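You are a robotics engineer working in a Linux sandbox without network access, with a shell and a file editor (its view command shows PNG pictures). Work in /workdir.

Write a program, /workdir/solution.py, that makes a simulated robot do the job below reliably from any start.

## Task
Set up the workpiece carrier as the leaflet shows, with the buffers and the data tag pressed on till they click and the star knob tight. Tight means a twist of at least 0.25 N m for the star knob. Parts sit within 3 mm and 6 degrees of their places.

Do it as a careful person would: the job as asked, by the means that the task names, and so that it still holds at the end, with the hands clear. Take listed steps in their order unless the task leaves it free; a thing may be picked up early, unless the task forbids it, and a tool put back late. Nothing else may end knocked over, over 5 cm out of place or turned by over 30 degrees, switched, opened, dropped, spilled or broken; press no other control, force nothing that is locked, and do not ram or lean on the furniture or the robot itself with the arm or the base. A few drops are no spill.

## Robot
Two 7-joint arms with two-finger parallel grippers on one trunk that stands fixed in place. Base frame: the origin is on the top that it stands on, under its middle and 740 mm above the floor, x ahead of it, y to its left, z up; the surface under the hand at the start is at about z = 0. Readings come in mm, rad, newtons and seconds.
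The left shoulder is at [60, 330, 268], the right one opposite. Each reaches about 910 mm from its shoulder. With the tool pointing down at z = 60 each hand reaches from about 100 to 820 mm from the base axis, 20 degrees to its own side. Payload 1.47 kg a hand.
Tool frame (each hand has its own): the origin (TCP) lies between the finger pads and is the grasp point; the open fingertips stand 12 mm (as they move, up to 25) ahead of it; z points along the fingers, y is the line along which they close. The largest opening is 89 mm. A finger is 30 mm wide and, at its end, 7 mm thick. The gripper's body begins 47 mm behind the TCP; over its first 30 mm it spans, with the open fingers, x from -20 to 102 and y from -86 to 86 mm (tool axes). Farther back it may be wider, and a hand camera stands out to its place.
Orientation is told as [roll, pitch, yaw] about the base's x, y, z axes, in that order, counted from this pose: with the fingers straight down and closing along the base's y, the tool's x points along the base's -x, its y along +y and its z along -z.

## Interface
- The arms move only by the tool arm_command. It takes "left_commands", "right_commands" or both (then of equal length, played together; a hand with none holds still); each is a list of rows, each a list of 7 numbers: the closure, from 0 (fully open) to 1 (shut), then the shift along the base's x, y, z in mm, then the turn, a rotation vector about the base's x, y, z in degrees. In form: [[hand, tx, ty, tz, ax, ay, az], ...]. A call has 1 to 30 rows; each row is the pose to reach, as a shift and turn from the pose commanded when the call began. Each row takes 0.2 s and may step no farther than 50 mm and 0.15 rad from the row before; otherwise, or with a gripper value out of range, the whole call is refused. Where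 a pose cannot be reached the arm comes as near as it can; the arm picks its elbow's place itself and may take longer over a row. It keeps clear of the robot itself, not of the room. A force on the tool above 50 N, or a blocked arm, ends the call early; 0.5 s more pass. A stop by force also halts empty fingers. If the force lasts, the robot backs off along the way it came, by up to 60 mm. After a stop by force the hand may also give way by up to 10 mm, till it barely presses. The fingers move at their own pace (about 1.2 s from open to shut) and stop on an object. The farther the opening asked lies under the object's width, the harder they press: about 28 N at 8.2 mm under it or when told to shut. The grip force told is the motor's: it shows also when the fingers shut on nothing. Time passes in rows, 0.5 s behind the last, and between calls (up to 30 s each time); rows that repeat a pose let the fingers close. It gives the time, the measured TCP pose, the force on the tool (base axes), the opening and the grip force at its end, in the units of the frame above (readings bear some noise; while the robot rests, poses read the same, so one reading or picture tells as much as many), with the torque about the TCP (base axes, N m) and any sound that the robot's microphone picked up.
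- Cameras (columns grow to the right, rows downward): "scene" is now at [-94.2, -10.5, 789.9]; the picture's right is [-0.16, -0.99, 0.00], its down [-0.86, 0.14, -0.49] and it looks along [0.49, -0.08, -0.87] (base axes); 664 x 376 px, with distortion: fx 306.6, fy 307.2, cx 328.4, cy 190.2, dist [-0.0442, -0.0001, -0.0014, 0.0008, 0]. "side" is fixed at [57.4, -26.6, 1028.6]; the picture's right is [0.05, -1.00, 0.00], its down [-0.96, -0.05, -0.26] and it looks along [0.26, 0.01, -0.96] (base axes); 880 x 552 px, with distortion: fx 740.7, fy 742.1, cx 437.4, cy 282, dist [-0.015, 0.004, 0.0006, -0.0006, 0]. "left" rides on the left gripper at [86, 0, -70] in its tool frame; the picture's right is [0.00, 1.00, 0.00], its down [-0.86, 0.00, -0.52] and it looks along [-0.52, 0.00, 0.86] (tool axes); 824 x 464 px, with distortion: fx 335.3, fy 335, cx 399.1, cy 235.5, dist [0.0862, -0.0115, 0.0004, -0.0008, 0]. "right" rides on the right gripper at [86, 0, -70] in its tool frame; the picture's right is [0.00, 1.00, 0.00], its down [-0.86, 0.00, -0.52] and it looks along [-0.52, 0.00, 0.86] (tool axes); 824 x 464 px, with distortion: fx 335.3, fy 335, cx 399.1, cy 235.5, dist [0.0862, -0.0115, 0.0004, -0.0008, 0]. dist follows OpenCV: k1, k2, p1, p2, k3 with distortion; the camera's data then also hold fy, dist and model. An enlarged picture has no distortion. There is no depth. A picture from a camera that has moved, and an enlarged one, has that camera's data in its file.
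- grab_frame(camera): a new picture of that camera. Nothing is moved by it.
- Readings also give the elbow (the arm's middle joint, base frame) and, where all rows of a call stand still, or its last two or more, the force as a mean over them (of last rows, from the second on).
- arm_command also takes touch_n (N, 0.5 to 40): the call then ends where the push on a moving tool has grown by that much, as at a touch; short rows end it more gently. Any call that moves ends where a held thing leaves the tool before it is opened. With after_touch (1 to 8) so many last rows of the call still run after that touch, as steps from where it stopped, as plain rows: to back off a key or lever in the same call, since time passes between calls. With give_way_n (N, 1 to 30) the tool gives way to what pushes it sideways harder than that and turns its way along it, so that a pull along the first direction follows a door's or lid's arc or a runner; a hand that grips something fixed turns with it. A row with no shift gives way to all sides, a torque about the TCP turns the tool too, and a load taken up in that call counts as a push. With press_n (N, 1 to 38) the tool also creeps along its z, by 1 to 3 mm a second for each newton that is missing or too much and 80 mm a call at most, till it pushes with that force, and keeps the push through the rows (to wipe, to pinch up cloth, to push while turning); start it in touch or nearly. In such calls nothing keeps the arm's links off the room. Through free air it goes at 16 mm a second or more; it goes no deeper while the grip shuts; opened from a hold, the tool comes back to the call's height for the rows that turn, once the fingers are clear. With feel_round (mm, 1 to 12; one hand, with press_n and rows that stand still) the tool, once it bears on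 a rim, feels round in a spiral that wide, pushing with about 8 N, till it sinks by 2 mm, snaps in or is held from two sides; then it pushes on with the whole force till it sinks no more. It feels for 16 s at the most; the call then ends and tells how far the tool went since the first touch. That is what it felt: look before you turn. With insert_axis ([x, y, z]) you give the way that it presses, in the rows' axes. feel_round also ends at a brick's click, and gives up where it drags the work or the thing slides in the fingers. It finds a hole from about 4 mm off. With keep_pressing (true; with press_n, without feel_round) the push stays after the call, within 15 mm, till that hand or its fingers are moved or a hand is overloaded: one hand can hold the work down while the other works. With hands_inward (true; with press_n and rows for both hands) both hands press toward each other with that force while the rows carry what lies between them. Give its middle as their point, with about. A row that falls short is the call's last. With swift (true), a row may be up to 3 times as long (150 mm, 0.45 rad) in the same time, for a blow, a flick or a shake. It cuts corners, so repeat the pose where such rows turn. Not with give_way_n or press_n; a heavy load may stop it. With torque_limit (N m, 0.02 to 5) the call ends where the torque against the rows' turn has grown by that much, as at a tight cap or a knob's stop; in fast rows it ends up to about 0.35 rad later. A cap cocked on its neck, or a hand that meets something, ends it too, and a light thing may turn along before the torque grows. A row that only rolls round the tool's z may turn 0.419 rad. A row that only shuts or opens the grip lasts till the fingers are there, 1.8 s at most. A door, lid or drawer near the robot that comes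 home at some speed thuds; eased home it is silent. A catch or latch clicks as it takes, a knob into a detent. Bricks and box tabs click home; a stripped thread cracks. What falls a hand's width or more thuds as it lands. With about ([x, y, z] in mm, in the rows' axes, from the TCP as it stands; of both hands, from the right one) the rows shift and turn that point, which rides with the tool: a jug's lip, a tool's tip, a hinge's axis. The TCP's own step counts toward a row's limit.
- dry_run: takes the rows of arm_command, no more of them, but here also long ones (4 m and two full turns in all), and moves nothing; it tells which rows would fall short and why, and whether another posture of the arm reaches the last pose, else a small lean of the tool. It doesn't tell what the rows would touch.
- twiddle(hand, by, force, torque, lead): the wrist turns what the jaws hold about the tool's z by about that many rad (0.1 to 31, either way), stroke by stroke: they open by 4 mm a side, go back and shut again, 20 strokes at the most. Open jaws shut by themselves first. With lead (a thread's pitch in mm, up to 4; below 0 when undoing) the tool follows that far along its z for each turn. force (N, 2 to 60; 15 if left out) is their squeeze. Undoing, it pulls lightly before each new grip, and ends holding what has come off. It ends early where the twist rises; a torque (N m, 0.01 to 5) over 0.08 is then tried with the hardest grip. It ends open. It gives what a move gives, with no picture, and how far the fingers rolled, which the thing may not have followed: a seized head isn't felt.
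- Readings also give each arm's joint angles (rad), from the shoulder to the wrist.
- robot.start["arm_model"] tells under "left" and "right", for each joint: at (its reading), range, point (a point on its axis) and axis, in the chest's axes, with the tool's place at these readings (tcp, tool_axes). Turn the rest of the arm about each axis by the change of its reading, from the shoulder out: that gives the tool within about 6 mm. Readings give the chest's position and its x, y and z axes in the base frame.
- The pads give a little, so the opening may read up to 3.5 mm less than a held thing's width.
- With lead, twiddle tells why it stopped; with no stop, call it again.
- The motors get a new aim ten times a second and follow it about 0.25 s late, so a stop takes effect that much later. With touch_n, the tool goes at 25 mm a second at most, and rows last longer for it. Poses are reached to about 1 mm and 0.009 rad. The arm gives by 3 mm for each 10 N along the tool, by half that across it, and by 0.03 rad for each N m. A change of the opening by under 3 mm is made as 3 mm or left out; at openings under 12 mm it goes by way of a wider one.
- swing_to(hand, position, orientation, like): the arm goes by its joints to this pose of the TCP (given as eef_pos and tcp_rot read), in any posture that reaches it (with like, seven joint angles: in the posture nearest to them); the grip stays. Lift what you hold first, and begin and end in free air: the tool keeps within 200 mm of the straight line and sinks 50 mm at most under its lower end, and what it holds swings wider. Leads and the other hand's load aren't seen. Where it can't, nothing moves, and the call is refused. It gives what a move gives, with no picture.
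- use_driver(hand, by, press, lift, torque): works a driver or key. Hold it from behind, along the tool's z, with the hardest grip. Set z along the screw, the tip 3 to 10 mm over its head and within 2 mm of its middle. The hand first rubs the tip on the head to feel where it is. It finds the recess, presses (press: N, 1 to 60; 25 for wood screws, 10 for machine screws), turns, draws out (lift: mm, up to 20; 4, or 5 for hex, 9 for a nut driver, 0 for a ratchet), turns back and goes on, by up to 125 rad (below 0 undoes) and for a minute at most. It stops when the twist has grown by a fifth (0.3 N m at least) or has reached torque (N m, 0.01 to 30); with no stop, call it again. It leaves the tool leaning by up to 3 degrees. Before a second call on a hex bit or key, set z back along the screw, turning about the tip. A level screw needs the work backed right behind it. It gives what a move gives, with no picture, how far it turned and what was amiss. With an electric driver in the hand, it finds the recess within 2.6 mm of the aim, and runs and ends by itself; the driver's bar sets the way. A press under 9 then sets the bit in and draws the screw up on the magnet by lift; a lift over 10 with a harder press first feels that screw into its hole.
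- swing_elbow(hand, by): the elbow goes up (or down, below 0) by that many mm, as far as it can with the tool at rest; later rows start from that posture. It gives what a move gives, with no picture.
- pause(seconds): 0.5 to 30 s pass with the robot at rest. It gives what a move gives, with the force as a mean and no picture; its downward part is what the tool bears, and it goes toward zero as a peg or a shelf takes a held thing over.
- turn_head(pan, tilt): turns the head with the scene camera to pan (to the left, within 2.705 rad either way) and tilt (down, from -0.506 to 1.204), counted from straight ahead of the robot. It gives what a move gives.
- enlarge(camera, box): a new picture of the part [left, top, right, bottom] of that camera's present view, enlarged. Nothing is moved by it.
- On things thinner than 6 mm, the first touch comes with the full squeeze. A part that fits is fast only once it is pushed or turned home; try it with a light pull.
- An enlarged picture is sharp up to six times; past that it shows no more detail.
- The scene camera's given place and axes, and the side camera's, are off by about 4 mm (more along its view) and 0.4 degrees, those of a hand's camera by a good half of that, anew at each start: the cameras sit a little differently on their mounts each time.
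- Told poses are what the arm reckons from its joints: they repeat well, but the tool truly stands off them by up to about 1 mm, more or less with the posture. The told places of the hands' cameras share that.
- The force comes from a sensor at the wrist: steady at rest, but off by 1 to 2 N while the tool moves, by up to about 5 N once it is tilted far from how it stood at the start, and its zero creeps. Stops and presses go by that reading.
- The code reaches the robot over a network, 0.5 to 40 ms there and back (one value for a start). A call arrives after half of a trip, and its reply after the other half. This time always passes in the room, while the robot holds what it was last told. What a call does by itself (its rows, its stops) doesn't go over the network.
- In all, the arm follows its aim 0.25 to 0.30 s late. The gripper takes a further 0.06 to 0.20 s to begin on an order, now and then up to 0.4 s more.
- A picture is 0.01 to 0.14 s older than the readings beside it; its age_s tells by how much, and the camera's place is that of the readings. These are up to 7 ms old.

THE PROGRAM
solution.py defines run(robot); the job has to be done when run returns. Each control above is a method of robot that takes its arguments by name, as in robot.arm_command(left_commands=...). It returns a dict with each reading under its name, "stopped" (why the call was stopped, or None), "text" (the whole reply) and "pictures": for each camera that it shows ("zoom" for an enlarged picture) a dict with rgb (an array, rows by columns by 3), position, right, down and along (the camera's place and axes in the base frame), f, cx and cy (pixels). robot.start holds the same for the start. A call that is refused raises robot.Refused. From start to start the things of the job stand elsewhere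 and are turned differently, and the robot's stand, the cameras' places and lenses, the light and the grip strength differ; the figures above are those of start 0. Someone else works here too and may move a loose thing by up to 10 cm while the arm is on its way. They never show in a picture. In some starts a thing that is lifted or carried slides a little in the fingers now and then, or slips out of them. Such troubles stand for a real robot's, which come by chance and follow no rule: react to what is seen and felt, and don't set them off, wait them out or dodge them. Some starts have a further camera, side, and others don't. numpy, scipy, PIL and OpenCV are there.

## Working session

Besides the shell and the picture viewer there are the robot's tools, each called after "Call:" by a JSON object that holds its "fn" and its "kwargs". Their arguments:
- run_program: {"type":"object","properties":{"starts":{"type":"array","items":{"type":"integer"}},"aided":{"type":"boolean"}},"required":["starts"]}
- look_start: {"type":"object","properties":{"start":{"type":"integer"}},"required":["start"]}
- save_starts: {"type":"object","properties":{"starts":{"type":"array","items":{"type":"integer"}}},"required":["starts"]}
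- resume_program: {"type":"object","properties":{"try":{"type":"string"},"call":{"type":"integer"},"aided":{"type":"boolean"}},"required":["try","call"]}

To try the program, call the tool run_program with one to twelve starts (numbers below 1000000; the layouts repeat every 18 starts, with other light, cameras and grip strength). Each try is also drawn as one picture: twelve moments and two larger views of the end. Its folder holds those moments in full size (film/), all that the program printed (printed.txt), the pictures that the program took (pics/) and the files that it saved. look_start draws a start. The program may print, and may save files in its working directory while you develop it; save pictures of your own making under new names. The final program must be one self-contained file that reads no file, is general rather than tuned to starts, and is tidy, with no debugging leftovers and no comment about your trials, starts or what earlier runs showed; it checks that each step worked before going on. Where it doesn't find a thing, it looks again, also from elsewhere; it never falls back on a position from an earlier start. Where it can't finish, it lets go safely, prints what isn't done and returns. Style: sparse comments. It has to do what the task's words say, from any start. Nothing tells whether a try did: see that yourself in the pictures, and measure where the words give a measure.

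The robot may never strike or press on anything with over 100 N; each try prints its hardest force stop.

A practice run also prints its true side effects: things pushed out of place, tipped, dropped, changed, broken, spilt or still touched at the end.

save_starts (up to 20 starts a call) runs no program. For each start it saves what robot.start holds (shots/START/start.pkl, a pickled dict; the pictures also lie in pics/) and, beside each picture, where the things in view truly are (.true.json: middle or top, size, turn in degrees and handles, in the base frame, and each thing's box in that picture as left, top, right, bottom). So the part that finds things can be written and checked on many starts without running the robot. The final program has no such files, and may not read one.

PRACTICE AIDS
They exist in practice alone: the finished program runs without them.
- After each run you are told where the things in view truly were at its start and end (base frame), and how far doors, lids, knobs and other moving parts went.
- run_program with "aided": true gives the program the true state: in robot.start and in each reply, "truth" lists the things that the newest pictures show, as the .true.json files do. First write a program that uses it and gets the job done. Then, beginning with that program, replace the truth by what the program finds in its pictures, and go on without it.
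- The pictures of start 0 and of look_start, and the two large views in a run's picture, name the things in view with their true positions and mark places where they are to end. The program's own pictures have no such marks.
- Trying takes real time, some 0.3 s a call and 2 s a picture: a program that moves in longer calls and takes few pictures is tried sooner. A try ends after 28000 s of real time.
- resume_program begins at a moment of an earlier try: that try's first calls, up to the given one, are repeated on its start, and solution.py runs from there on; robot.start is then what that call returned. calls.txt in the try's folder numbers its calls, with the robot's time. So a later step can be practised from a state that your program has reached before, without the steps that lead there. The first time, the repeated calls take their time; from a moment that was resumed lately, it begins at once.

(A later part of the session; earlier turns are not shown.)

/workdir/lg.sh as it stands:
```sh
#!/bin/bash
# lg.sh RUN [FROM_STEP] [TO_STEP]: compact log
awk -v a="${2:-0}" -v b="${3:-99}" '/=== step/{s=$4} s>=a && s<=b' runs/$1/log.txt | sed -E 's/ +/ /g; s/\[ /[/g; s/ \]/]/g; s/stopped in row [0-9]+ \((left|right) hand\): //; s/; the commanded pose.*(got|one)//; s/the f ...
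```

```bash
cd /workdir && cat src/d_vision.py
```

```text
# ---------------------------------------------------------------- outlines and pictures

def outline(kind, eye, step):
    """Points, tangents and weights of the edges that a thing shows to an eye in its own frame."""
    grain = 2.0 ** np.round(np.log2(norm(eye) / 60))
    return stored_outline(kind, tuple(np.round(eye / grain) * grain + 0.01), step)


@functools.lru_cache(3000)
def stored_outline(kind, eye, step):
    return (round_outline if kind in PROFILES else flat_outline)(kind, np.array(eye), step)


def ring(kind, radius, z, angles):
    if kind == 'knob' and radius > 12:
        radius = radius * (1 + STAR_LOBE * np.cos(6 * angles))
    return np.stack([radius * np.cos(angles), radius * np.sin(angles), np.full(len(angles), z)], 1)


def round_outline(kind, eye, step):
    profile = PROFILES[kind]
    count = 72
    angles = np.arange(count) * 2 * np.pi / count
    rings = [ring(kind, r, z, angles) for r, z in profile]
    tangents = [unit(np.roll(P, -1, 0) - np.roll(P, 1, 0)) for P in rings]
    normals = [-UP] + [unit(np.cross(t0 + t1, b - a))
                       for a, b, t0, t1 in zip(rings, rings[1:], tangents, tangents[1:])] + [UP]
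    pieces = []
    for i, P in enumerate(rings):
        below, above = (((eye - P) * n).sum(1) > 0 for n in normals[i:i + 2])
        beside_face = any(np.abs(n[..., 2]).min() > 0.99 for n in normals[i:i + 2])
        crease = np.mean((normals[i] * normals[i + 1]).sum(-1)) < (0.8 if beside_face else 0.6)
        weight = np.where(below != above, 1.0, 0.5 * crease * below)
        weight[np.arange(count) % max(1, round(count * step / (2 * np.pi * profile[i][0]))) > 0] = 0
        pieces.append((P, tangents[i], weight))
    for i, (a, b) in enumerate(zip(rings, rings[1:])):
        if profile[i + 1][1] - profile[i][1] < 1.5:
            continue
        facing = ((eye - a) * normals[i + 1]).sum(1)
        for j in np.nonzero(facing * np.roll(facing, -1) < 0)[0]:
            k = (j + 1) % count
            share = facing[j] / (facing[j] - facing[k])
            pieces.append(line_piece(a[j] + share * (a[k] - a[j]), b[j] + share * (b[k] - b[j]), step))
    for outward, radii, z in zip((-1, 1), FACE_CIRCLES.get(kind, ()), (0, height(kind))):
        if unit(eye - UP * z)[2] * outward > 0.12:
            pieces += [circle_piece((0, 0, z), r, step) for r in radii]
    points, tangents, weights = join(pieces)
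    probes = points[:, None] + unit(eye - points)[:, None] * (0.6 * 1.35 ** np.arange(16))[:, None]
    radii, levels = np.array(profile, float).T
    limit = np.interp(probes[..., 2], levels + 1e-6 * np.arange(len(levels)), radii, left=0, right=0)
    if kind == 'knob':
        limit *= 1 + STAR_LOBE * (limit > 12) * np.cos(6 * np.arctan2(probes[..., 1], probes[..., 0]))
    seen = (np.hypot(probes[..., 0], probes[..., 1]) > limit - 0.15).all(1)
    return points[seen], tangents[seen], weights[seen]


def circle_piece(centre, radius, step):
    rim = circle(max(8, int(2 * np.pi * radius / step)))
    return rim * radius + centre, np.cross(UP, rim), 1.0


def line_piece(a, b, step, weight=1.0):
    a, b = np.array(a, float), np.array(b, float)
    count = int(norm(b - a) / step) + 1
    return a + (b - a) * ((np.arange(count) + 0.5) / count)[:, None], unit(b - a), weight


def join(pieces):
    points = np.vstack([p[0] for p in pieces])
    tangents = np.vstack([np.broadcast_to(p[1], p[0].shape) for p in pieces])
    weights = np.concatenate([np.broadcast_to(p[2], len(p[0])) for p in pieces])
    return points[weights > 0], tangents[weights > 0], weights[weights > 0]


def flat_outline(kind, eye, step):
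    if kind == 'leaflet':
        corners = [(-210, 96, 265), (-210, 0, 0.5), (210, 0, 0.5), (210, 96, 265)]
        return join([line_piece(a, b, 4 * step) for a, b in zip(corners, corners[1:])])
    (length, width, top), circles, posts = PLATES[kind]
    corners = np.array([(1, 1, 0), (-1, 1, 0), (-1, -1, 0), (1, -1, 0)]) * [length / 2, width / 2, 0]
    pieces = [circle_piece((x, y, top), r, step) for x, y, r in circles]
    for a, b in zip(corners, np.roll(corners, -1, 0)):
        facing = unit(eye - a) @ unit(a + b)
        pieces.append(line_piece(a + UP * top, b + UP * top, 2.5 * step, 0.5 if facing > 0 else 1.0))
        if kind == 'nest' and facing > 0.1:
            pieces.append(line_piece(a, b, 2.5 * step))
    for post, at in posts:
        points, tangents, weights = outline(post, np.round((eye - [*at, top]) / 10) * 10, step)
        pieces.append((points + [*at, top], tangents, weights))
    points, tangents, weights = join(pieces)
    seen = ~hidden(points, eye, own_solids(kind)[1:], -1.5)
    return points[seen], tangents[seen], weights[seen]


def hidden(points, eye, solids, grow):
    """Which points lie behind one of the solids."""
    result, directions = np.zeros(len(points), bool), unit(points - eye)
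    for T, half, is_round in solids:
        half, toward = np.maximum(half + grow, 0.1), T[:3, 3] - eye
        tangent = toward @ toward - half @ half
        close = np.nonzero(directions @ toward > (np.sqrt(tangent) if tangent > 0 else -np.inf))[0]
        if len(close) == 0:
            continue
        start, ray = -toward @ T[:3, :3], (points[close] - eye) @ T[:3, :3] + 1e-9
        near, far = ((-np.sign(ray) * half - start) / ray).max(1), ((np.sign(ray) * half - start) / ray).min(1)
        if is_round:
            a, b = (ray[:, :2] ** 2).sum(1), ray[:, :2] @ start[:2]
            root = np.sqrt(np.maximum(b * b - a * (start[:2] @ start[:2] - half[0] ** 2), 0))
            near, far = np.maximum(near, (-b - root) / a), np.minimum(far, (-b + root) / a)
        result[close] |= (near < far) & (near < 1) & (far > 0)
    return result


def finger_solids(T, gap):
    solids = []
    for side, (out, back, front) in itertools.product((-1, 1), ((8, 20, 0), (11, 38, 20), (22, 52, 38), (42, 100, 52))):
        centre = (0, side * (gap + out) / 2, fingertip(gap) - (back + front) / 2)
        solids.append((T @ pose(centre), np.array([32, out, back - front]) / 2, False))
    return solids


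def sample(image, pixels):
    grid = np.asarray(pixels, np.float32)
    values = cv2.remap(image, grid.reshape(len(grid), -1, 2), None, cv2.INTER_LINEAR, borderMode=cv2.BORDER_REPLICATE)
    return values.reshape(grid.shape[:-1] + image.shape[2:])


def ramp(x, zero, one):
    return np.clip((x - zero) / (one - zero), 0, 1)


def mat_colour(view):
    colours = view.smooth(1.6)[::4, ::4].reshape(-1, 3)
    r, g, b = np.log(colours + 8).T
    green = np.where(g > np.maximum(r, b), g - (r + b) / 2, -1)
    return np.median(colours[green > np.percentile(green, 70)], 0)


def tints(rgb, mat):
    """How well each pixel fits each colour, judged against the colour of the mat."""
    r, g, b = np.moveaxis(np.log(rgb / mat + 0.08), -1, 0)
    warm, light, reddish = (r + g) / 2 - b, (r + g + b) / 3, ramp(r - g, 0.6, 0.9)
    yellow, blue = ramp(warm, 0.25, 0.5) * (1 - reddish), ramp(-warm, 0.25, 0.45)
    plain = (1 - reddish) * (1 - yellow) * (1 - blue)
    grey = plain * ramp((r + b) / 2 - g, 0.06, 0.13)
    black = np.maximum(ramp(light, -0.5, -1.0) * (1 - reddish) * (1 - yellow), grey * ramp(light, 0.15, -0.3))
    glare = ramp(rgb.min(-1), 170, 210) * ramp(rgb[..., 0], 225, 245)
    return {'red': reddish * ramp(g - b, 0.6, 0.4), 'yellow': np.maximum(yellow, 0.55 * glare), 'blue': blue, 'plain': np.maximum(plain, glare),
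            'black': black, 'covered': 1 - plain + grey, 'white': grey * ramp(light, 0, 0.3)}


def edge_layers(rgb, count=8):
    """The strength of the edges in a picture, a layer for each direction."""
    shades = np.log(rgb + 30)
    shades = 1.4 * shades - 0.82 * shades.mean(2, keepdims=True)
    gx, gy = (cv2.Sobel(shades, cv2.CV_32F, *order) / 4 for order in ((1, 0), (0, 1)))
    a, b = (gx * gx - gy * gy).sum(2), 2 * (gx * gy).sum(2)
    size, direction = np.sqrt(np.hypot(a, b)), np.arctan2(b, a) / 2
    pixels, across = np.indices(size.shape)[::-1].transpose(1, 2, 0), np.dstack([np.cos(direction), np.sin(direction)])
    ridge = size >= np.maximum(sample(size, pixels + across), sample(size, pixels - across))
    strength = ridge * size ** 2 / (size ** 2 + 0.09 ** 2)
    return np.array([strength * ramp(np.cos(2 * (direction - k * np.pi / count)), 0.5, 0.85) for k in range(count)], np.float32)


class View:
    """An enlarged picture of a hand's camera."""

    def __init__(self, picture, hand, T, gap):
        self.hand, self.tool, self.fingers = hand, T, finger_solids(T, gap)
        axes = np.array([picture['right'], picture['down'], picture['along']]).T
        self.told = pose(picture['position'], Rotation.from_matrix(axes).as_matrix())
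        self.f, self.middle = picture['f'], np.array([picture['cx'], picture['cy']])
        self.rgb = picture['rgb']
        self.size = np.array(self.rgb.shape[1::-1])
        self.slack = np.eye(4)
        self.blurred = {}

    def smooth(self, sigma):
        if sigma not in self.blurred:
            self.blurred[sigma] = cv2.GaussianBlur(self.rgb.astype(np.float32), (0, 0), sigma)
        return self.blurred[sigma]

    def edges(self):
        return edge_layers(self.smooth(0.8)).max(0)

    def tints(self):
        return tints(self.smooth(1.6), self.hand.mat)

    @property
    def T(self):
        return self.told @ self.hand.mount @ self.slack

    @property
    def eye(self):
        return self.T[:3, 3]

    def project(self, points):
        local = apply(inverse(self.T), points)
        return local[..., :2] / np.maximum(local[..., 2:], 1) * self.f + self.middle

    def ground(self, pixels):
        """Where the rays through the pixels meet the table."""
        rays = np.c_[(pixels - self.middle) / self.f, np.ones(len(pixels))] @ self.T[:3, :3].T
        return self.eye + rays * self.eye[2] / np.maximum(-rays[:, 2:], 0.05)

    def scale(self, point):
        """Pixels for each mm."""
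        return self.f / max(apply(inverse(self.T), point)[2], 1)

    def sees(self, points, solids=()):
        pixels = self.project(points)
        seen = ((pixels > 3) & (pixels < self.size - 4)).all(1)
        if seen.any():
            seen[seen] = ~hidden(points[seen], self.eye, self.fingers, 0.7) & ~hidden(points[seen], self.eye, solids, -0.5)
        return seen


def spacing(view, thing):
    return max(1.5, round(5 / view.scale(thing.centre)) / 2)


def measure(view, thing, reach, solids=()):
    """Looks for the picture's edges within reach (mm) of the thing's outline.

    Gives the outline's points, the directions in which a move of them shows, how far off the
    edges lie along these, the points' weights and the edges' strengths.
    """
    eye = apply(inverse(thing.T), view.eye)
    scale = view.scale(thing.centre)
    points, tangents, weights = outline(thing.kind, eye, spacing(view, thing))
    points, tangents = apply(thing.T, points * [1, thing.squeeze, 1]), tangents @ thing.T[:3, :3].T
    seen = view.sees(points, solids) & (norm(np.cross(tangents, unit(points - view.eye))) > 0.25)
    points, tangents, weights = points[seen], tangents[seen], weights[seen]
    if len(points) < 6:
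        return None
    pixels = view.project(points)
    along = unit(view.project(points + 0.1 * tangents) - pixels)
    across = along[:, ::-1] * [1, -1]
    normals = unit(np.cross(tangents, points - view.eye))
    gain = ((view.project(points + 0.1 * normals) - pixels) * across).sum(1) / 0.1
    pitch = 2.0 ** np.clip(np.round(np.log2(reach * scale / 7)), 0, 2)
    half = max(2, int(np.ceil(reach * scale / pitch)))
    offsets = np.arange(-half - 2, half + 3) * pitch
    grid = pixels[:, None] + across[:, None] * offsets[:, None]
    image = view.smooth(0.8 * pitch)
    colours = sum(sample(image, grid + along[:, None] * k * pitch) for k in (-1.5, 0, 1.5)) / 3
    change = (colours[:, 2:] - colours[:, :-2]) / (colours.mean((1, 2)) + 30)[:, None, None]
    grey = change.mean(2, keepdims=True)
    slope = np.sqrt(grey[..., 0] ** 2 + 2 * ((change - grey) ** 2).sum(2))
    before, at, after = slope[:, :-2], slope[:, 1:-1], slope[:, 2:]
    strength = np.where((at >= before) & (at > after), at ** 2 / (at ** 2 + 0.06 ** 2), 0)
    place = offsets[2:-2] + pitch * np.clip(0.5 * (before - after) / np.minimum(before - 2 * at + after, -1e-6), -0.5, 0.5)
    best = np.argmax((strength + 0.3 * np.minimum(at, 1) * (strength > 0)) * np.exp(-0.5 * (place / (0.8 * half * pitch)) ** 2), 1)
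    rows = np.arange(len(points))
    return points, normals, place[rows, best] / gain, weights, strength[rows, best]


def twist_rows(points, normals, T):
    """How a small shift and turn in the axes of T moves the points along their normals."""
    local, direction = apply(inverse(T), points), normals @ T[:3, :3]
    return np.c_[direction, np.cross(local, direction)]


def nudged(T, twist):
    return T @ pose(twist[:3], rot(twist[3:]))


def solve_robustly(A, offsets, weights, tolerance, stiffness, pull=0):
    x = np.zeros(A.shape[1])
    for width in (3, 2, 1.5, 1, 1):
        w = weights / (1 + ((offsets - A @ x) / (width * tolerance)) ** 2) ** 2
        x = np.linalg.solve(A.T @ (A * w[:, None]) + np.diag(stiffness), A.T @ (w * offsets) + stiffness * pull)
    return x


FREE = (10, 10, 10, 0.3, 0.3, 0.3)
FLAT = (10, 10, 1e-4, 1e-6, 1e-6, 0.3)
UPRIGHT = (10, 10, 10, 1e-6, 1e-6, 0.3)
CAMERA_PLAY = (0.3, 0.3, 0.3, 1e-6, 1e-6, 1e-6)


def refine(thing, views, reaches, freedom=FREE, solids=(), riders=()):
    """Fits the thing's pose to the edges, its own and those of the riders that have their seats on it.

    freedom tells how far it may be off, along and about its own axes.
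    """
    middle = pose(UP * height(thing.kind) / 2 * (thing.kind in PROFILES))
    stiffness, moved = 1 / np.array(freedom) ** 2, np.zeros(6)
    for reach in reaches:
        rows, group = [], [thing] + [Thing(rider.kind, thing.T @ rider.seat) for rider in riders]
        for view, member in itertools.product(views, group):
            found = measure(view, member, reach, [*solids, *solids_of(other for other in group if other is not member)])
            if found:
                points, normals, offsets, weights, strengths = found
                tolerance = max(0.3 * reach, 0.6 / view.scale(thing.centre))
                rows.append(np.c_[twist_rows(points, normals, thing.T @ middle) / tolerance,
                                  offsets / tolerance, weights * strengths * (1 if member is thing else 0.4)])
        if not rows:
            break
        rows = np.vstack(rows)
        twist = solve_robustly(rows[:, :6], rows[:, 6], rows[:, 7], 1, stiffness, -moved)
        thing.T = nudged(thing.T @ middle, twist) @ inverse(middle)
        moved += twist
    return thing


def edge_support(thing, views, solids=()):
    """The share of the outline that the pictures bear out, and the outline's visible length."""
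    hits = total = 0.0
    for view in views:
        tolerance = max(0.5, 0.9 / view.scale(thing.centre))
        found = measure(view, thing, 2 * tolerance, solids)
        if found:
            offsets, weights, strengths = found[2:]
            weights = weights * spacing(view, thing)
            hits += (weights * strengths * np.exp(-0.5 * (offsets / tolerance) ** 2)).sum()
            total += weights.sum()
    return hits / (total + 10), total


def calibrate(views, plates, reaches):
    """Fits the flat things and the mounts of the cameras together; each view may be a little off."""
    hands = list({view.hand: 0 for view in views})
    spread = np.concatenate([FLAT] * len(plates) + [(2, 2, 2, 0.005, 0.005, 0.005)] * len(hands)
                            + [(0.4, 0.4, 0.4, 0.001, 0.001, 0.001)] * len(views))
    for reach in reaches:
        blocks = []
        for (i, plate), (k, view) in itertools.product(enumerate(plates), enumerate(views)):
            found = measure(view, plate, reach)
            if found:
                points, normals, offsets, weights, strengths = found
                block = np.zeros((len(points), len(spread) // 6, 6))
                block[:, i] = twist_rows(points, normals, plate.T)
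                block[:, len(plates) + hands.index(view.hand)] = block[:, k - len(views)] = -twist_rows(points, normals, view.T)
                tolerance = max(0.3 * reach, 0.6 / view.scale(plate.centre))
                blocks.append(np.c_[block.reshape(len(points), -1) / tolerance, offsets / tolerance, 0.2 * weights * strengths])
        rows = np.vstack(blocks)
        so_far = [np.r_[T[:3, 3], rotvec(T[:3, :3])] for T in [h.mount for h in hands] + [v.slack for v in views]]
        twists = iter(solve_robustly(rows[:, :-2], rows[:, -2], rows[:, -1], 1, 1 / spread ** 2,
                                     -np.r_[np.zeros(6 * len(plates)), np.ravel(so_far)]).reshape(-1, 6))
        for plate in plates:
            plate.T = nudged(plate.T, next(twists))
        for hand in hands:
            hand.mount = nudged(hand.mount, next(twists))
        for view in views:
            view.slack = nudged(view.slack, next(twists))
```

```bash
cd /workdir && cat src/e_finding.py; cat dev.py
```

```text
# ---------------------------------------------------------------- finding things

CELL = 4.0
AREA = np.stack(np.meshgrid(np.arange(20, 700, CELL), np.arange(-620, 620, CELL), [0.0], indexing='ij'), -1)[:, :, 0]
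DOUBTFUL = 35
REVERSAL = {'buffer': 20, 'tag': 13, 'thin pin': 48, 'thick pin': 48}
TINT = {'buffer': 'black', 'thick pin': 'black', 'tag': 'yellow', 'bush': 'yellow', 'knob': 'red',
        'washer': 'plain', 'thin pin': 'plain', 'nest': 'blue'}


def plan_views(views, images, z, solids=()):
    """Each image as a map of the area at height z; NaN where its view does not see."""
    points = (AREA + UP * np.asarray(z)[..., None]).reshape(-1, 3)
    maps = [np.where(view.sees(points, solids).reshape(AREA.shape[:2]),
                     sample(image.astype(np.float32), view.project(points).reshape(*AREA.shape[:2], 2)), np.nan)
            for view, image in zip(views, images)]
    return np.array(maps)


def tint_map(views, tint, z, solids=()):
    return plan_views(views, [view.tints[tint] for view in views], z, solids)


def mean_seen(maps):
    return np.nansum(maps, 0) / np.maximum(np.isfinite(maps).sum(0), 1)


def peaks(scores, spacing, least):
    cells = np.argwhere((scores == ndimage.maximum_filter(scores, int(2 * spacing / CELL) + 1)) & (scores > least))
    return sorted(map(tuple, cells), key=lambda cell: -scores[cell])


def rectangles(filled, inner, outer, turns, least=0.25):
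    """Poses on the table at which the inner rectangle is filled and the rest of the outer one is empty."""
    reach = int(norm(outer[1][:2]) / CELL) + 3
    grid = np.stack(np.meshgrid(*[np.arange(-reach, reach + 1) * CELL] * 2, [0], indexing='ij'), -1)[:, :, 0]
    scores = []
    for turn in turns:
        inside, around = (ramp(distance(grid @ turn_z(turn), (T, half + 99 * UP, False)), CELL / 2, -CELL / 2)
                          for T, half, _ in (inner, outer))
        kernel = inside / inside.sum() - (around - inside) / (around - inside).sum()
        scores.append(cv2.filter2D(filled.astype(np.float32), -1, kernel.astype(np.float32), borderType=cv2.BORDER_CONSTANT))
    scores = np.array(scores)
    return [pose(AREA[cell], turn_z(turns[scores[:, cell[0], cell[1]].argmax()])) for cell in peaks(scores.max(0), 60, least)]


def rate_flat(thing, views, solids, riders):
    solids = solids + solids_of(Thing(rider.kind, thing.T @ rider.seat) for rider in riders)
    refine(thing, views, (14, 9, 6, 4), UPRIGHT if thing.kind == 'nest' else FLAT, solids)
    share, length = np.transpose([edge_support(refine(Thing(thing.kind, thing.T), [view], (4, 2.5, 1.5), FLAT, solids), [view], solids)
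                                  for view in views])
    thing.score = share @ length / (length.sum() + 5)
    return thing


def find_flat(kind, views, others, known=None, riders=()):
    """The best fit for the carrier, a board or the nest, clear of the others; None if there is none."""
    length, width, top = PLATES[kind][0]
    solids, options = solids_of(others), []
    likely = -90 if 'board' in kind else heading(known.T) if known and kind == 'carrier' else None
    if known:
        thing = rate_flat(Thing(kind, known.T), views, solids, riders)
        options.append((thing.score + 0.12, thing) if thing.score > 0.3 else (0.4, Thing(kind, known.T)))
    for level in (0, 30) if kind == 'nest' else (0,):
        places = rectangles(mean_seen(tint_map(views, TINT.get(kind, 'covered'), top + level)),
                            box((0, 0, 0), (length, width, 0)), box((0, 0, 0), (length + 30, width + 30, 0)), range(0, 180, 4))
        places = [T for T in places if kind == 'nest' or all(norm(T[:2, 3] - t.T[:2, 3]) > 120 for t in others if t.kind != 'nest')]
        for T, turn in itertools.product(places[:4], range(0, 360, 90 if 'board' in kind else 180)):
            thing = rate_flat(Thing(kind, shifted(T, UP * level) @ pose(R=turn_z(turn))), views, solids, riders)
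            askew = 0 if likely is None else 1 - np.cos(np.radians(heading(thing.T) - likely))
            if thing.score > 0.25:
                options.append((thing.score - 0.15 * askew, thing))
    return max(options, key=lambda option: option[0], default=(0, None))[1]


def find_leaflet(views, solids):
    """Finds the foot of the leaflet, which faces the robot."""
    white = mean_seen(tint_map(views, 'white', 0, solids))
    places = rectangles(white, box((0, 6, 0), (420, 12, 0)), box((0, 0, 0), (450, 24, 0)), range(-130, -50, 2), 0.45)
    return [refine(Thing('leaflet', T), views, (10, 6, 4), FLAT) for T in places[:1]]


def find_clutter(views, things):
    """Boxes round whatever else covers the mat, and a map of the bare mat."""
    solids = ROBOT_SOLIDS + solids_of(things)
    maps = tint_map(views, 'covered', 0, solids)
    bare = np.nan_to_num(maps, nan=1).min(0) < 0.5
    covered = ndimage.binary_opening(ndimage.binary_closing(~bare & np.isfinite(maps).any(0), iterations=2), iterations=7)
    boxes, band = [], 8
    for row in range(0, len(covered), band):
        for run, in ndimage.find_objects(ndimage.label(covered[row:row + band].mean(0) > 0.5)[0]):
            low, high = AREA[row, run.start], AREA[row, run.stop - 1] + [band * CELL, 0, 80]
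            boxes.append(box((low + high) / 2, high - low))
    return boxes, bare


def spots(views, tint, things, clutter):
    """Places of that tint where the pictures show edges that the known things do not account for."""
    covers = ROBOT_SOLIDS + solids_of(t for t in things if t.kind not in PLATES) + [(T, half + 15, False) for T, half, _ in clutter]
    covers += [(t.T @ LABELS[t.kind][0], *LABELS[t.kind][1:]) for t in things if t.kind in LABELS]
    images = []
    for view in views:
        edges = ramp(view.edges, 0.4, 0.8).astype(np.float32)
        for thing in (t for t in things if t.kind in PLATES):
            points = outline(thing.kind, apply(inverse(thing.T), view.eye), 1)[0]
            for pixel in view.project(apply(thing.T, np.vstack([points, points * [1, 1, 0]]))).round().astype(int).tolist():
                cv2.circle(edges, pixel, 3, 0, -1)
        grid = np.indices(edges.shape)[::-1, 1::3, 1::3].transpose(1, 2, 0)
        covered = hidden(view.ground(grid.reshape(-1, 2)), view.eye, covers + view.fingers, 4).reshape(grid.shape[:2])
        free = cv2.resize(np.float32(~covered), tuple(view.size))
        blobs = [cv2.GaussianBlur(image * free, (0, 0), width * view.scale(view.ground(view.size[None] / 2)[0]))
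                 for image, width in ((edges, 12), (np.float32(view.tints[tint]), 7))]
        images.append(np.sqrt(blobs[0] * blobs[1]))
    level = ground_level(AREA, things) + 14
    scores = mean_seen(plan_views(views, images, level, ROBOT_SOLIDS + solids_of(t for t in things if t.kind == 'leaflet')))
    return [AREA[cell] + UP * level[cell] for cell in peaks(scores, 12, 0.08)]


def axis_choices(kind):
    tilts = (0, 90) if 'pin' in kind else (0, 14, 27, 40, 53, 66, 78, 90, 106, 122, 140, 160, 180)
    counts = [max(1, round((48 if 'pin' in kind else 26) * np.sin(np.radians(tilt)))) for tilt in tilts]
    return [turn_z(360 * k / count) @ turn_y(tilt) for tilt, count in zip(tilts, counts) for k in range(count)]


@functools.lru_cache(None)
def template(kind, slant):
    """The outline and some inner points, about the thing's middle, as seen from that many degrees off its axis."""
    shape = 'plain knob' if kind == 'knob' else kind
    points, tangents, weights = round_outline(shape, turn_y(slant) @ [0, 0.01, 400], 2.5)
    levels = np.linspace(2, height(kind) - 2, 3)
    inner = np.vstack([circle(6) * 0.7 * np.interp(z, *np.array(PROFILES[kind]).T[::-1]) + UP * z for z in levels])
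    return points - UP * height(kind) / 2, tangents, weights, inner - UP * height(kind) / 2


class Patch:
    """A view's surroundings of a point, at one pixel to the mm, as evidence for edges and tints."""
    HALF = 64

    def __init__(self, view, point, solids):
        self.point, self.range = point, norm(view.eye - point)
        self.axes = turn_onto(UP, point - view.eye)
        plane = np.indices((2 * self.HALF,) * 2)[::-1].transpose(1, 2, 0) - self.HALF
        places = point + plane @ self.axes[:, :2].T
        self.seen = view.sees(places.reshape(-1, 3), solids).reshape(places.shape[:2])
        rgb = sample(view.smooth(0.8 if view.scale(point) < 2.2 else 1.6), view.project(places))
        edges = [cv2.GaussianBlur(cv2.dilate(layer, np.ones((3, 3))), (0, 0), 0.9) for layer in edge_layers(rgb)]
        self.edges = np.array([layer - np.maximum(1.1 * cv2.GaussianBlur(layer, (0, 0), 5), 0.3) for layer in edges]) * self.seen
        self.tints = tints(rgb, view.hand.mat)

    def flatten(self, offsets):
        local = offsets @ self.axes
        return local[:, :2] / (1 + local[:, 2:] / self.range)

    def scores(self, kind, turns, heights, shifts):
        """Evidence for the thing, for each of its turns, with its middle at that height and each shift."""
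        tint = np.minimum(self.tints[TINT[kind]] - 0.5, 0.5 * (TINT[kind] != 'plain')) * self.seen
        layers = np.float32(np.concatenate([self.edges, tint[None]])).ravel()
        size = 2 * self.HALF
        steps = self.flatten(shifts).round().astype(int) @ [1, size]
        result = []
        for R, z in zip(turns, heights):
            back = -self.axes[:, 2] @ R
            points, tangents, weights, inner = template(kind, 5 * round(angle_between(back, UP) / 5))
            R = R @ turn_z(np.degrees(np.arctan2(back[1], back[0])))
            pixels = self.flatten(np.vstack([points, inner]) @ R.T + UP * (z - self.point[2])).round().astype(int)
            along = tangents @ R.T @ self.axes
            layer = np.r_[np.round(np.arctan2(along[:, 0], -along[:, 1]) * 8 / np.pi).astype(int) % 8, [8] * len(inner)]
            cells = layer * size * size + (pixels + self.HALF) @ [1, size]
            result.append(np.r_[weights, [1.0] * len(inner)] @ layers.take(cells[:, None] + steps, mode='clip'))
        return np.array(result)


def resting_heights(kind, R, levels):
    """The heights of the thing's middle where it lies on one of the levels or stands in a hole there."""
    lift = -((part_cloud(kind) - UP * height(kind) / 2) @ R[2]).min()
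    sunk = [level - SHANK[kind] for level in levels if kind in SHANK and R[2, 2] > 0.99 and level > SHANK[kind]]
    return [level + lift for level in [*levels, *sunk]]


def gleam(view, pin, solids):
    """Evidence for a polished pin, whose edges are faint: it stands out from the ground all along."""
    spine = apply(pin.T, np.arange(0.5, height(pin.kind))[:, None] * UP)
    across = np.cross(pin.axis, unit(pin.centre - view.eye))
    offsets = np.r_[-22, -18, 18, 22, np.arange(-3.5, 4)]
    light = np.log(sample(view.smooth(0.8), view.project(spine[:, None] + offsets[:, None] * unit(across))).mean(2) + 20)
    contrast = np.maximum(np.abs(light[:, 4:] - np.median(light[:, :4])).max(1), np.ptp(light[:, 4:], axis=1))
    return (2 * ramp(contrast, 0.15, 0.4) - 1.4)[view.sees(spine, solids)].sum() * norm(across)


def evidence(thing, views, solids):
    """How much of the pictures the thing explains, in mm of edge for each view that sees it."""
    total = []
    for view in views:
        share, length = edge_support(refine(Thing(thing.kind, thing.T), [view], (1.5,), CAMERA_PLAY, solids), [view], solids)
        inner = apply(thing.T, template(thing.kind, 0)[3] + UP * height(thing.kind) / 2)
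        inner = inner[view.sees(inner, solids)]
        if len(inner) > 4:
            tint = tints(sample(view.smooth(0.8), view.project(inner)[None]), view.hand.mat)[TINT[thing.kind]].mean()
            total.append((share - 0.3) * length - 150 * max(0.55 - tint, 0)
                         + (gleam(view, thing, solids) if thing.kind == 'thin pin' else 0))
    return sum(total) / max(len(total), 1.5)


def implausibility(thing, things):
    """A penalty for a thing that floats, sinks into another or leans on nothing."""
    points = apply(thing.T, part_cloud(thing.kind))
    room = np.min([distance(points, solid) for solid in solids_of(things) + ROBOT_SOLIDS], 0)
    if thing.kind in SHANK and abs(thing.axis[2]) > 0.98 and thing.T[2, 3] > 3 and any(
            norm(apply(t.T, [x, y, 0])[:2] - thing.centre[:2]) < 4 for t in things if t.kind in PLATES for x, y, _ in PLATES[t.kind][1]):
        return 6 * (thing.tilt > 100)
    misfit = max(abs(min(room.min(), points[:, 2].min())) - 2.5, 0)
    leaning = room[points[:, 2] > points[:, 2].min() + 4].min() < 3
    resting = min(abs(thing.tilt - tilt) for tilt in RESTING_TILTS[thing.kind]) < 8
    return 6 * misfit + 20 * (not leaning and not resting) + 6 * (thing.tilt > 100)


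def ranked(things):
    return sorted(things, key=lambda thing: -thing.score)


def reversed_pose(thing):
    return thing.T @ pose(UP * REVERSAL[thing.kind], turn_y(180))


def judged(kind, T, views, things):
    solids = ROBOT_SOLIDS + solids_of(things)
    thing = refine(Thing(kind, T), views, (3, 2, 1.5, 1), (5, 5, 5, 0.1, 0.1, 0.3), solids)
    if kind == 'washer' and thing.tilt > 90:
        thing.T = thing.T @ pose(UP * height(kind), turn_y(180))
    thing.score = evidence(thing, views, solids) - implausibility(thing, things)
    return thing


def search(kinds, point, views, things, keep=3, perches=(0,)):
    """Poses of things of these kinds that rest near the point, the best first."""
    views = [view for view in views if view.sees(point + circle(6) * 10, ROBOT_SOLIDS).sum() > 2]
    patches = [Patch(view, point, ROBOT_SOLIDS + solids_of(t for t in things if t.kind not in PLATES)) for view in views]
    shifts = np.stack(np.meshgrid(*[np.arange(-16, 17, 1.6)] * 2, [0]), -1).reshape(-1, 3)
    levels = {*ground_level(point + shifts, things),
              *(t.T[2, 3] + height(t.kind) for t in things if t.kind in PROFILES and t.tilt < 5 and norm((t.centre - point)[:2]) < 20)}
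    found = []
    for kind in kinds if views else ():
        turns, heights = zip(*[(R, z) for R in axis_choices(kind) for z in np.add.outer(resting_heights(kind, R, levels), perches).ravel()])
        scores = sum(patch.scores(kind, turns, heights, shifts) for patch in patches)
        taken = []
        for k in np.argsort(-scores.max(1)):
            if all(angle_between(turns[k][:, 2], turns[j][:, 2]) > 20 or abs(heights[k] - heights[j]) > 5 for j in taken):
                taken.append(k)
            if len(taken) == keep:
                break
        options = [judged(kind, pose([*(point + shifts[scores[k].argmax()])[:2], heights[k]], turns[k] @ turn_z(spin))
                          @ pose(-UP * height(kind) / 2), views, things)
                   for k in taken for spin in ((0, 20, 40) if kind == 'knob' else (0,))]
        for _ in range(3 * (kind in REVERSAL)):
            best = ranked(options)[0]
            options.append(judged(kind, reversed_pose(best), views, things))
            if options[-1].score < best.score:
                break
        found += options
    return ranked(found)


def find_parts(views, wanted, things, clutter, ruled_out=(), remembered=()):
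    """Finds the wanted number of each kind of round part among the known things."""
    parts = []
    for tint in ('red', 'yellow', 'black', 'plain'):
        kinds = [kind for kind in wanted if wanted[kind] and TINT[kind] == tint and kind in PROFILES]
        if not kinds:
            continue
        places = spots(views, tint, things + parts, clutter)[:14 if tint == 'plain' else sum(wanted[k] for k in kinds) + 4]
        options = [thing for point in places for thing in search(kinds, point, views, things + parts)]
        for thing in ranked(options + [thing for thing in remembered if thing.kind in kinds]):
            if (thing.score > 0 and sum(part.kind == thing.kind for part in parts) < wanted[thing.kind]
                    and all(norm(thing.centre - other.centre) > 20 for other in parts + [t for t in ruled_out if t.kind == thing.kind])):
                parts.append(thing)
    return parts


def identify(thing, views, things, clutter=()):
    """Explanations of what close views show at the thing's place, or else nearby; the best first."""
    if thing.kind == 'nest':
        options = [refine(Thing('nest', thing.T @ pose(R=turn_z(turn) @ turn_y(tilt))), views, (8, 5, 3, 2, 1))
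                   for turn in (0, 180) for tilt in (0, -10, 10)]
        for option in options:
            option.score = 150 * (edge_support(option, views, solids_of(things))[0] - 0.25)
        return ranked(options)
    alike = [kind for kind in KIT if TINT[kind] == TINT[thing.kind]]
    options = ranked(search(alike, thing.centre, views, things, 4) + [judged(thing.kind, thing.T, views, things)])
    if options[0].score < DOUBTFUL:
        options = ranked(options + search([thing.kind], thing.centre, views, things, 6, (-9, -5, 5))
                         + find_parts(views, {thing.kind: 1}, things, clutter))
    if norm(options[0].centre - thing.centre) > 8:
        options = ranked(options + search(alike, options[0].centre, views, things, 4))
    return options


def settle(thing, views, solids):
    """Takes a thing that nearly stands or lies for one that does so exactly, and fits it again."""
    nearest = 90 * round(thing.tilt / 90)
    freedom = (5, 5, 5, 0.1, 0.1, 0.3)
    if abs(thing.tilt - nearest) < (3 if thing.kind == 'nest' else 7):
        axis = unit(thing.axis * ([1, 1, 0] if nearest == 90 else UP))
        thing.T = pose(thing.centre - axis * height(thing.kind) / 2, turn_onto(thing.axis, axis) @ thing.T[:3, :3])
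        freedom = freedom if nearest == 90 else UPRIGHT
    return refine(thing, views, (1.5, 1, 0.8), freedom, solids)
import json,glob,sys,os,pickle,time
from lib import *
import lib
from mont import mont
np.set_printoptions(precision=2,suppress=True,linewidth=200)
NAMES={'carrier plate':'carrier','buffer board':'board A','pin board':'board B','nest plate':'nest','leaflet':'leaflet','corner buffer':'buffer','data tag':'tag','brass bush':'bush','thin locating pin':'thin pin','thick locating pin':'thick pin','thick washer':'washer','star knob':'knob'}
DIRS=sorted(glob.glob('runs/00[678]_*'))
class H:
    def __init__(s,n): s.name=n; s.mount=np.eye(4); s.side=1 if n=='left' else -1; s.balance=np.ones(3)
def load(d):
    D=json.load(open(d+'/data.json')); hands={n:H(n) for n in ('left','right')}; views=[]
    for e in D['log']:
        p=dict(e['cam']); p['rgb']=cv2.imread(d+'/d%02d.png'%e['n'])[...,::-1]
        v=View(p,hands[e['hand']],np.array(e['T']),e['gap']); v.tag=e['tag']; v.n=e['n']; views.append(v)
    truth=[]
    for t in D['truth']:
        k=NAMES[t['name']]
        if any(x.kind==k and norm(x.c-t['centre'])<4 for x in truth): continue
        T=pose(np.array(t['centre'])-UP*t['size'][2]/2,turn_z(t['yaw']))
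        if k not in PROFILES and k!='nest': T[2,3]=0
        if k=='leaflet': T=T@pose([0,-96.5,0])
        th=Thing(k,T); th.t=t; th.c=np.array(t['centre']); truth.append(th)
    return hands,views,truth
def draw(view,things,up=1,crop=None,solids=()):
    im=cv2.resize(view.rgb.astype(np.uint8)[...,::-1],None,fx=up,fy=up,interpolation=cv2.INTER_CUBIC)
    for t in things:
        pts=outline(t.kind,apply(inverse(t.T),view.eye),1.5)[0]
        pts=apply(t.T,pts); pts=pts[view.sees(pts,solids)]
        for u in (view.project(pts)+0.5)*up-0.5: cv2.circle(im,tuple(np.round(u*16).astype(int)),12,(255,0,255),-1,cv2.LINE_AA,4)
    if crop is not None:
        X,r=crop; u=view.project(X)*up; h=int(r*view.scale(X)*up)
        im=cv2.getRectSubPix(im,(2*h,2*h),tuple(map(float,u)))
    return im
def loadcal(d):
    hands,views,truth=load(d); c=pickle.load(open(d+'/cal.pkl','rb'))
    for n,h in hands.items(): h.mount=c['mount'][n]
    for v in views: v.slack=c['slack'].get(v.n,np.eye(4))
    for t in truth:
        if t.kind in c['plates']: t.T=c['plates'][t.kind]
    return hands,views,truth
def full(d):
    hands,views,truth=loadcal(d); P=pickle.load(open(d+'/parts.pkl','rb'))
    for i,T in P.items(): truth[i].T=T
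    for h in hands.values(): h.mat=np.mean([mat_colour(v) for v in views[:4] if v.hand is h],0)
    flats=[t for t in truth if t.kind not in PROFILES]; parts=[t for t in truth if t.kind in PROFILES]
    return hands,views,flats,parts
def lv(run,n):
    s=pickle.load(open('runs/%s/v%03d.pkl'%(run,n),'rb')); h=H(s['hand']); hs=s['hands'][s['hand']=='right']; h.mount=hs['mount']; h.mat=hs['mat']
    p=dict(position=s['told'][:3,3],right=s['told'][:3,0],down=s['told'][:3,1],along=s['told'][:3,2],f=s['f'],cx=s['middle'][0],cy=s['middle'][1],rgb=cv2.imdecode(s['png'],1))
    v=View(p,h,s['T'],s['gap']); v.n=n; v.things=[]
    for k,T,sc,seat in s['things']:
        t=Thing(k,T,sc); t.seat=seat; v.things.append(t)
    v.held=None if hs['held'] is None else v.things[hs['held']]; v.grip=hs['grip']; v.s=s
    v.first=lambda kind:next(t for t in v.things if t.kind==kind)
    return v
class Dry:
    class Refused(Exception): pass
    def dry_run(s,**k): return {'text':'ok'}
def cell_at(run,n):
    """Offline Cell in the state of logged view n."""
    s=pickle.load(open('runs/%s/v%03d.pkl'%(run,n),'rb')); z=pickle.load(open(sorted(glob.glob('runs/%s/state*.pkl'%run))[-1],'rb'))
    r=Dry(); r.start=z['start']; c=Cell(r); c.reply=s['reply']; c.clutter=s['clutter']; c.bare=z['bare']
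    for k,T,sc,seat in s['things']:
        t=Thing(k,T,sc); t.seat=seat; c.things.append(t)
    for h,d in zip(c.hands,s['hands']):
        h.mount,h.mat,h.opening,h.grip=d['mount'],d['mat'],d['opening'],d['grip']; h.held=None if d['held'] is None else c.things[d['held']]
    return c
def put(hand,T,gap=None):
    r=hand.cell.reply=dict(hand.cell.reply); r[hand.name+'_eef_pos']=T[:3,3]; r[hand.name+'_tcp_rot']=Rotation.from_matrix(T[:3,:3]@DOWN).as_euler('xyz')
    q=hand.chain.solve(T)
    if q is not None: r[hand.name+'_joint angles']=q
    if gap is not None: r[hand.name+'_finger_gap']=gap; hand.opening=gap
```

```bash
cd /workdir && W=260 ./lg.sh 021_start85 7 | head -60; ls runs/021_start85 | head -30; ls runs/021_start85/*.jpg | wc -l
```

```text
 350.4 === step 7 thin pin
 356.3 inspect thin pin [288.89 -167.52 11.68] [54, 55] [('thin pin', 91, 73), ('thin pin', 90, 54), ('thin pin', 90, 53), ('thin pin', 97, 43)] [285.07 -169.17 11.49]
 356.3 plan right 18.22 b 100 w 21.8 10 [-0.19 0.1 -0.98] [479. -518. 32.] [-0.09 -0.15 -0.98]
 386.3 pregrasp 56 0.59 207 [-0.15 0.29 1.16]
 389.0 down [0.47 0.33 0.58] False [284.88 -169.18 11.82] 91
 390.3 shut 21.7 21.8 [1.1 0.3 0.3]
 404.7 set down [0.32 -0.42 0.15] True [0.6 0.5 0.5]
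 413.8 inspect thin pin [475.87 -523.59 11.27] [57, 58] [('thin pin', 91, 74), ('thin pin', 90, 74), ('thin pin', 90, 68), ('thin pin', 94, 59)] [476.7 -525.92 8.57]
 416.8 inspect thin pin [476.7 -525.92 8.57] [57, 58, 59] [('thin pin', 91, 77), ('thin pin', 91, 77), ('thin pin', 90, 60), ('thin pin', 90, 60)] [476.51 -525.55 9.45]
 416.8 plan right 6.92 b -30 w 11.8 10 final [0.43 0.75 -0.49] [258. -87. 67.] [-0.31 0.4 -0.87]
 426.1 pregrasp 60 0.59 205 [-0.7 0.23 1.78]
 428.9 down [-0.43 -0.88 -0.11] False [476.51 -525.45 9.46] 90
 430.0 shut 12.0 11.8 [0.6 1. 0.6]
 431.5 TROUBLE the thin pin did not come along
 469.8 things leaflet 491,-29,132 t0 s0; nest 415,-285,36 t0 s91; carrier 249,-33,9 t0 s84; board B 350,-291,11 t0 s93; board A 332,204,5 t0 s65; knob 272,284,29 t20 s66; thick pin 175,-344,4 t89 s45; washer 229,142,14 t1 s100; thin pin 470,-527,11 t87 s60
 502.0 inspect thin pin [470.21 -527.22 11.79] [65, 66] [('thin pin', 91, 77), ('thin pin', 91, 61), ('thin pin', 91, 60), ('washer', 87, 1)] [475.35 -529.4 11.55]
 502.0 plan right 8.65 b -30 w 11.8 10 final [0.35 0.81 -0.47] [264. -62. 67.] [-0.46 -0.19 -0.87]
 507.7 pregrasp 67 0.62 205 [-0.57 -0.05 -0.64]
 510.5 down [-0.55 0.12 0.24] False [475.02 -529.49 11.34] 91
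 511.6 shut 12.3 11.8 [0.8 0.5 0.3]
 519.8 in hand 0.6 [0.6 0.54 0.33 0.3 0.14 0.48 0.14] [-0.1 -0.34 0.18] 0.2
 519.8 carrier 68 0.82 235 [0.56 -1.59 0.48] -0.13
 523.4 lower [0.73 0.77 18.22] True
 540.5 feel [4.53 1.67 9.82] None
 542.7 lower [3.83 0.37 -2.78] False
 544.8 carrier 69 0.84 295 [0.5 0.38 0.54] 0.05
 544.8 seat thin pin 0.22 [0.02 -0.05 0.16] 0.1
 544.8 TROUBLE the thin pin is not in its seat
 552.4 elbow left [-137. 335. 491.] [-75. 442. 509.] [-111. 393. 504.]
 566.0 elbow left [-104. 356. 515.] [-64. 257. 529.] [-90. 309. 524.]
 569.8 elbow right [-151. -217. 445.] [-74. -442. 509.] [-115. -384. 503.]
 582.5 elbow right [-101. -343. 518.] [-64. -257. 529.] [-91. -313. 524.]
 582.5 things leaflet 491,-29,132 t0 s0; nest 415,-286,38 t0 s94; carrier 249,-33,9 t0 s82; board B 350,-291,11 t0 s93; board A 332,205,5 t0 s64; knob 272,285,30 t19 s73; thick pin 176,-342,11 t90 s96; washer 229,141,15 t0 s75; thin pin 236,-72,33 t86 s46
 607.2 inspect thin pin [236.96 -72.95 33.77] [74, 75] [('washer', 45, 15), ('thin pin', 170, 8), ('thin pin', 2, 6), ('washer', 52, 5)] [246.7 -69.96 29.78]
 607.2 TROUBLE the thin pin is not where it was seen
 646.8 things leaflet 491,-29,132 t0 s0; nest 415,-285,36 t0 s93; carrier 249,-33,9 t0 s84; board B 350,-290,11 t0 s93; board A 332,204,5 t0 s64; knob 270,284,29 t12 s80; thick pin 176,-344,6 t91 s62; washer 229,142,14 t3 s71; thin pin 585,175,10 t92 s6
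 674.9 inspect thin pin [585.64 175.7 10.57] [80, 81] [('thin pin', 83, -2), ('thin pin', 97, -5), ('thin pin', 83, -5), ('thin pin', 91, -11)] [571.48 171.84 9.55]
 674.9 TROUBLE the thin pin is not where it was seen
 711.5 things leaflet 491,-29,132 t0 s0; nest 415,-285,37 t0 s92; carrier 249,-33,9 t0 s83; board B 350,-291,11 t0 s92; board A 331,205,5 t0 s64; knob 270,285,26 t7 s92; thick pin 175,-345,3 t89 s43; washer 229,141,14 t2 s102; thin pin 533,-229,11 t93 s23
 740.5 inspect thin pin [533.97 -229.19 11.82] [86, 87] [('thin pin', 90, 25), ('thin pin', 87, 18), ('thin pin', 94, 17), ('thin pin', 93, 17)] [534.03 -131.64 7.97]
 746.2 inspect thin pin [534.03 -131.64 7.97] [86, 87, 88] [('thin pin', 90, 25), ('thin pin', 89, 21), ('thin pin', 87, 18), ('thin pin', 94, 17)] [534.03 -131.64 7.97]
 753.6 inspect thin pin [534.03 -131.64 7.97] [86, 87, 88] [('thin pin', 90, 25), ('thin pin', 89, 21), ('thin pin', 87, 18), ('thin pin', 94, 17)] [534.03 -131.64 7.97]
 753.6 TROUBLE the thin pin is not where it was seen
 760.6 elbow left [-153. 228. 449.] [-75. 442. 509.] [-109. 396. 504.]
 774.1 elbow left [-102. 355. 517.] [-64. 257. 529.] [-93. 322. 523.]
 778.2 elbow right [-136. -340. 492.] [-75. -442. 509.] [-107. -400. 505.]
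 791.8 elbow right [-105. -362. 514.] [-65. -257. 529.] [-92. -317. 524.]
 791.8 things leaflet 491,-29,132 t0 s0; nest 415,-285,36 t0 s91; carrier 249,-33,9 t0 s83; board B 350,-291,11 t0 s92; board A 332,205,5 t0 s65; knob 268,283,28 t30 s73; thick pin 175,-341,12 t91 s92; washer 229,141,14 t0 s74
 791.8 TROUBLE no thin pin is in sight
 841.6 things leaflet 491,-29,132 t0 s0; nest 415,-285,37 t0 s94; carrier 249,-33,9 t0 s84; board B 350,-291,11 t0 s93; board A 332,204,5 t0 s64; knob 271,284,28 t18 s82; thick pin 176,-343,6 t91 s64; washer 229,142,15 t4 s71; thin pin 238,-67,32 t84 s9
 869.8 inspect thin pin [238.9 -67.29 32.83] [97, 98] [('thin pin', 4, 3), ('washer', 36, 3), ('thin pin', 5, 1), ('thin pin', 7, 1)] [243.98 -78.2 45.29]
 869.8 TROUBLE the thin pin is not where it was seen
 912.7 things leaflet 491,-29,132 t0 s0; nest 415,-285,37 t0 s92; carrier 249,-33,9 t0 s84; board B 350,-291,11 t0 s93; board A 331,205,5 t0 s64; knob 271,287,29 t21 s51; thick pin 175,-344,4 t88 s44; washer 229,142,15 t0 s101; thin pin 533,-229,12 t88 s20
 942.9 inspect thin pin [533.43 -229.61 12.06] [103, 104] [('thin pin', 87, 19), ('thin pin', 89, 8), ('thin pin', 89, 7), ('thin pin', 90, 7)] [538.31 -124.91 9.77]
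 949.4 inspect thin pin [538.31 -124.91 9.77] [103, 104, 105] [('thin pin', 87, 19), ('thin pin', 87, 19), ('thin pin', 89, 1), ('thin pin', 0, 0)] [538.81 -124.49 10.28]
 956.8 inspect thin pin [538.81 -124.49 10.28] [103, 104, 105] [('thin pin', 86, 19), ('thin pin', 87, 19), ('thin pin', 99, 3), ('thin pin', 0, 0)] [538.41 -124.01 9.05]
 956.8 TROUBLE the thin pin is not where it was seen
 962.5 elbow left [-134. 343. 494.] [-74. 442. 509.] [-104. 402. 506.]
 976.0 elbow left [-107. 365. 512.] [-66. 257. 527.] [-94. 321. 522.]
 980.1 elbow right [-132. -351. 495.] [-75. -442. 509.] [-108. -398. 505.]
calls.txt
film
film.png
log.txt
o009_inspect_buffer.jpg
o010_inspect_buffer.jpg
o011_pregrasp_buffer.jpg
o012_aim_buffer.jpg
o013_seat_buffer.jpg
o015_seat_buffer.jpg
o016_inspect_buffer.jpg
o017_inspect_buffer.jpg
o018_pregrasp_buffer.jpg
o019_aim_buffer.jpg
o020_seat_buffer.jpg
o022_seat_buffer.jpg
o023_inspect_buffer.jpg
o024_inspect_buffer.jpg
o025_pregrasp_buffer.jpg
o026_aim_buffer.jpg
o027_seat_buffer.jpg
o029_seat_buffer.jpg
o030_inspect_buffer.jpg
o031_inspect_buffer.jpg
o032_pregrasp_buffer.jpg
o033_aim_buffer.jpg
o034_seat_buffer.jpg
o036_seat_buffer.jpg
o037_inspect_tag.jpg
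o038_inspect_tag.jpg
52
```

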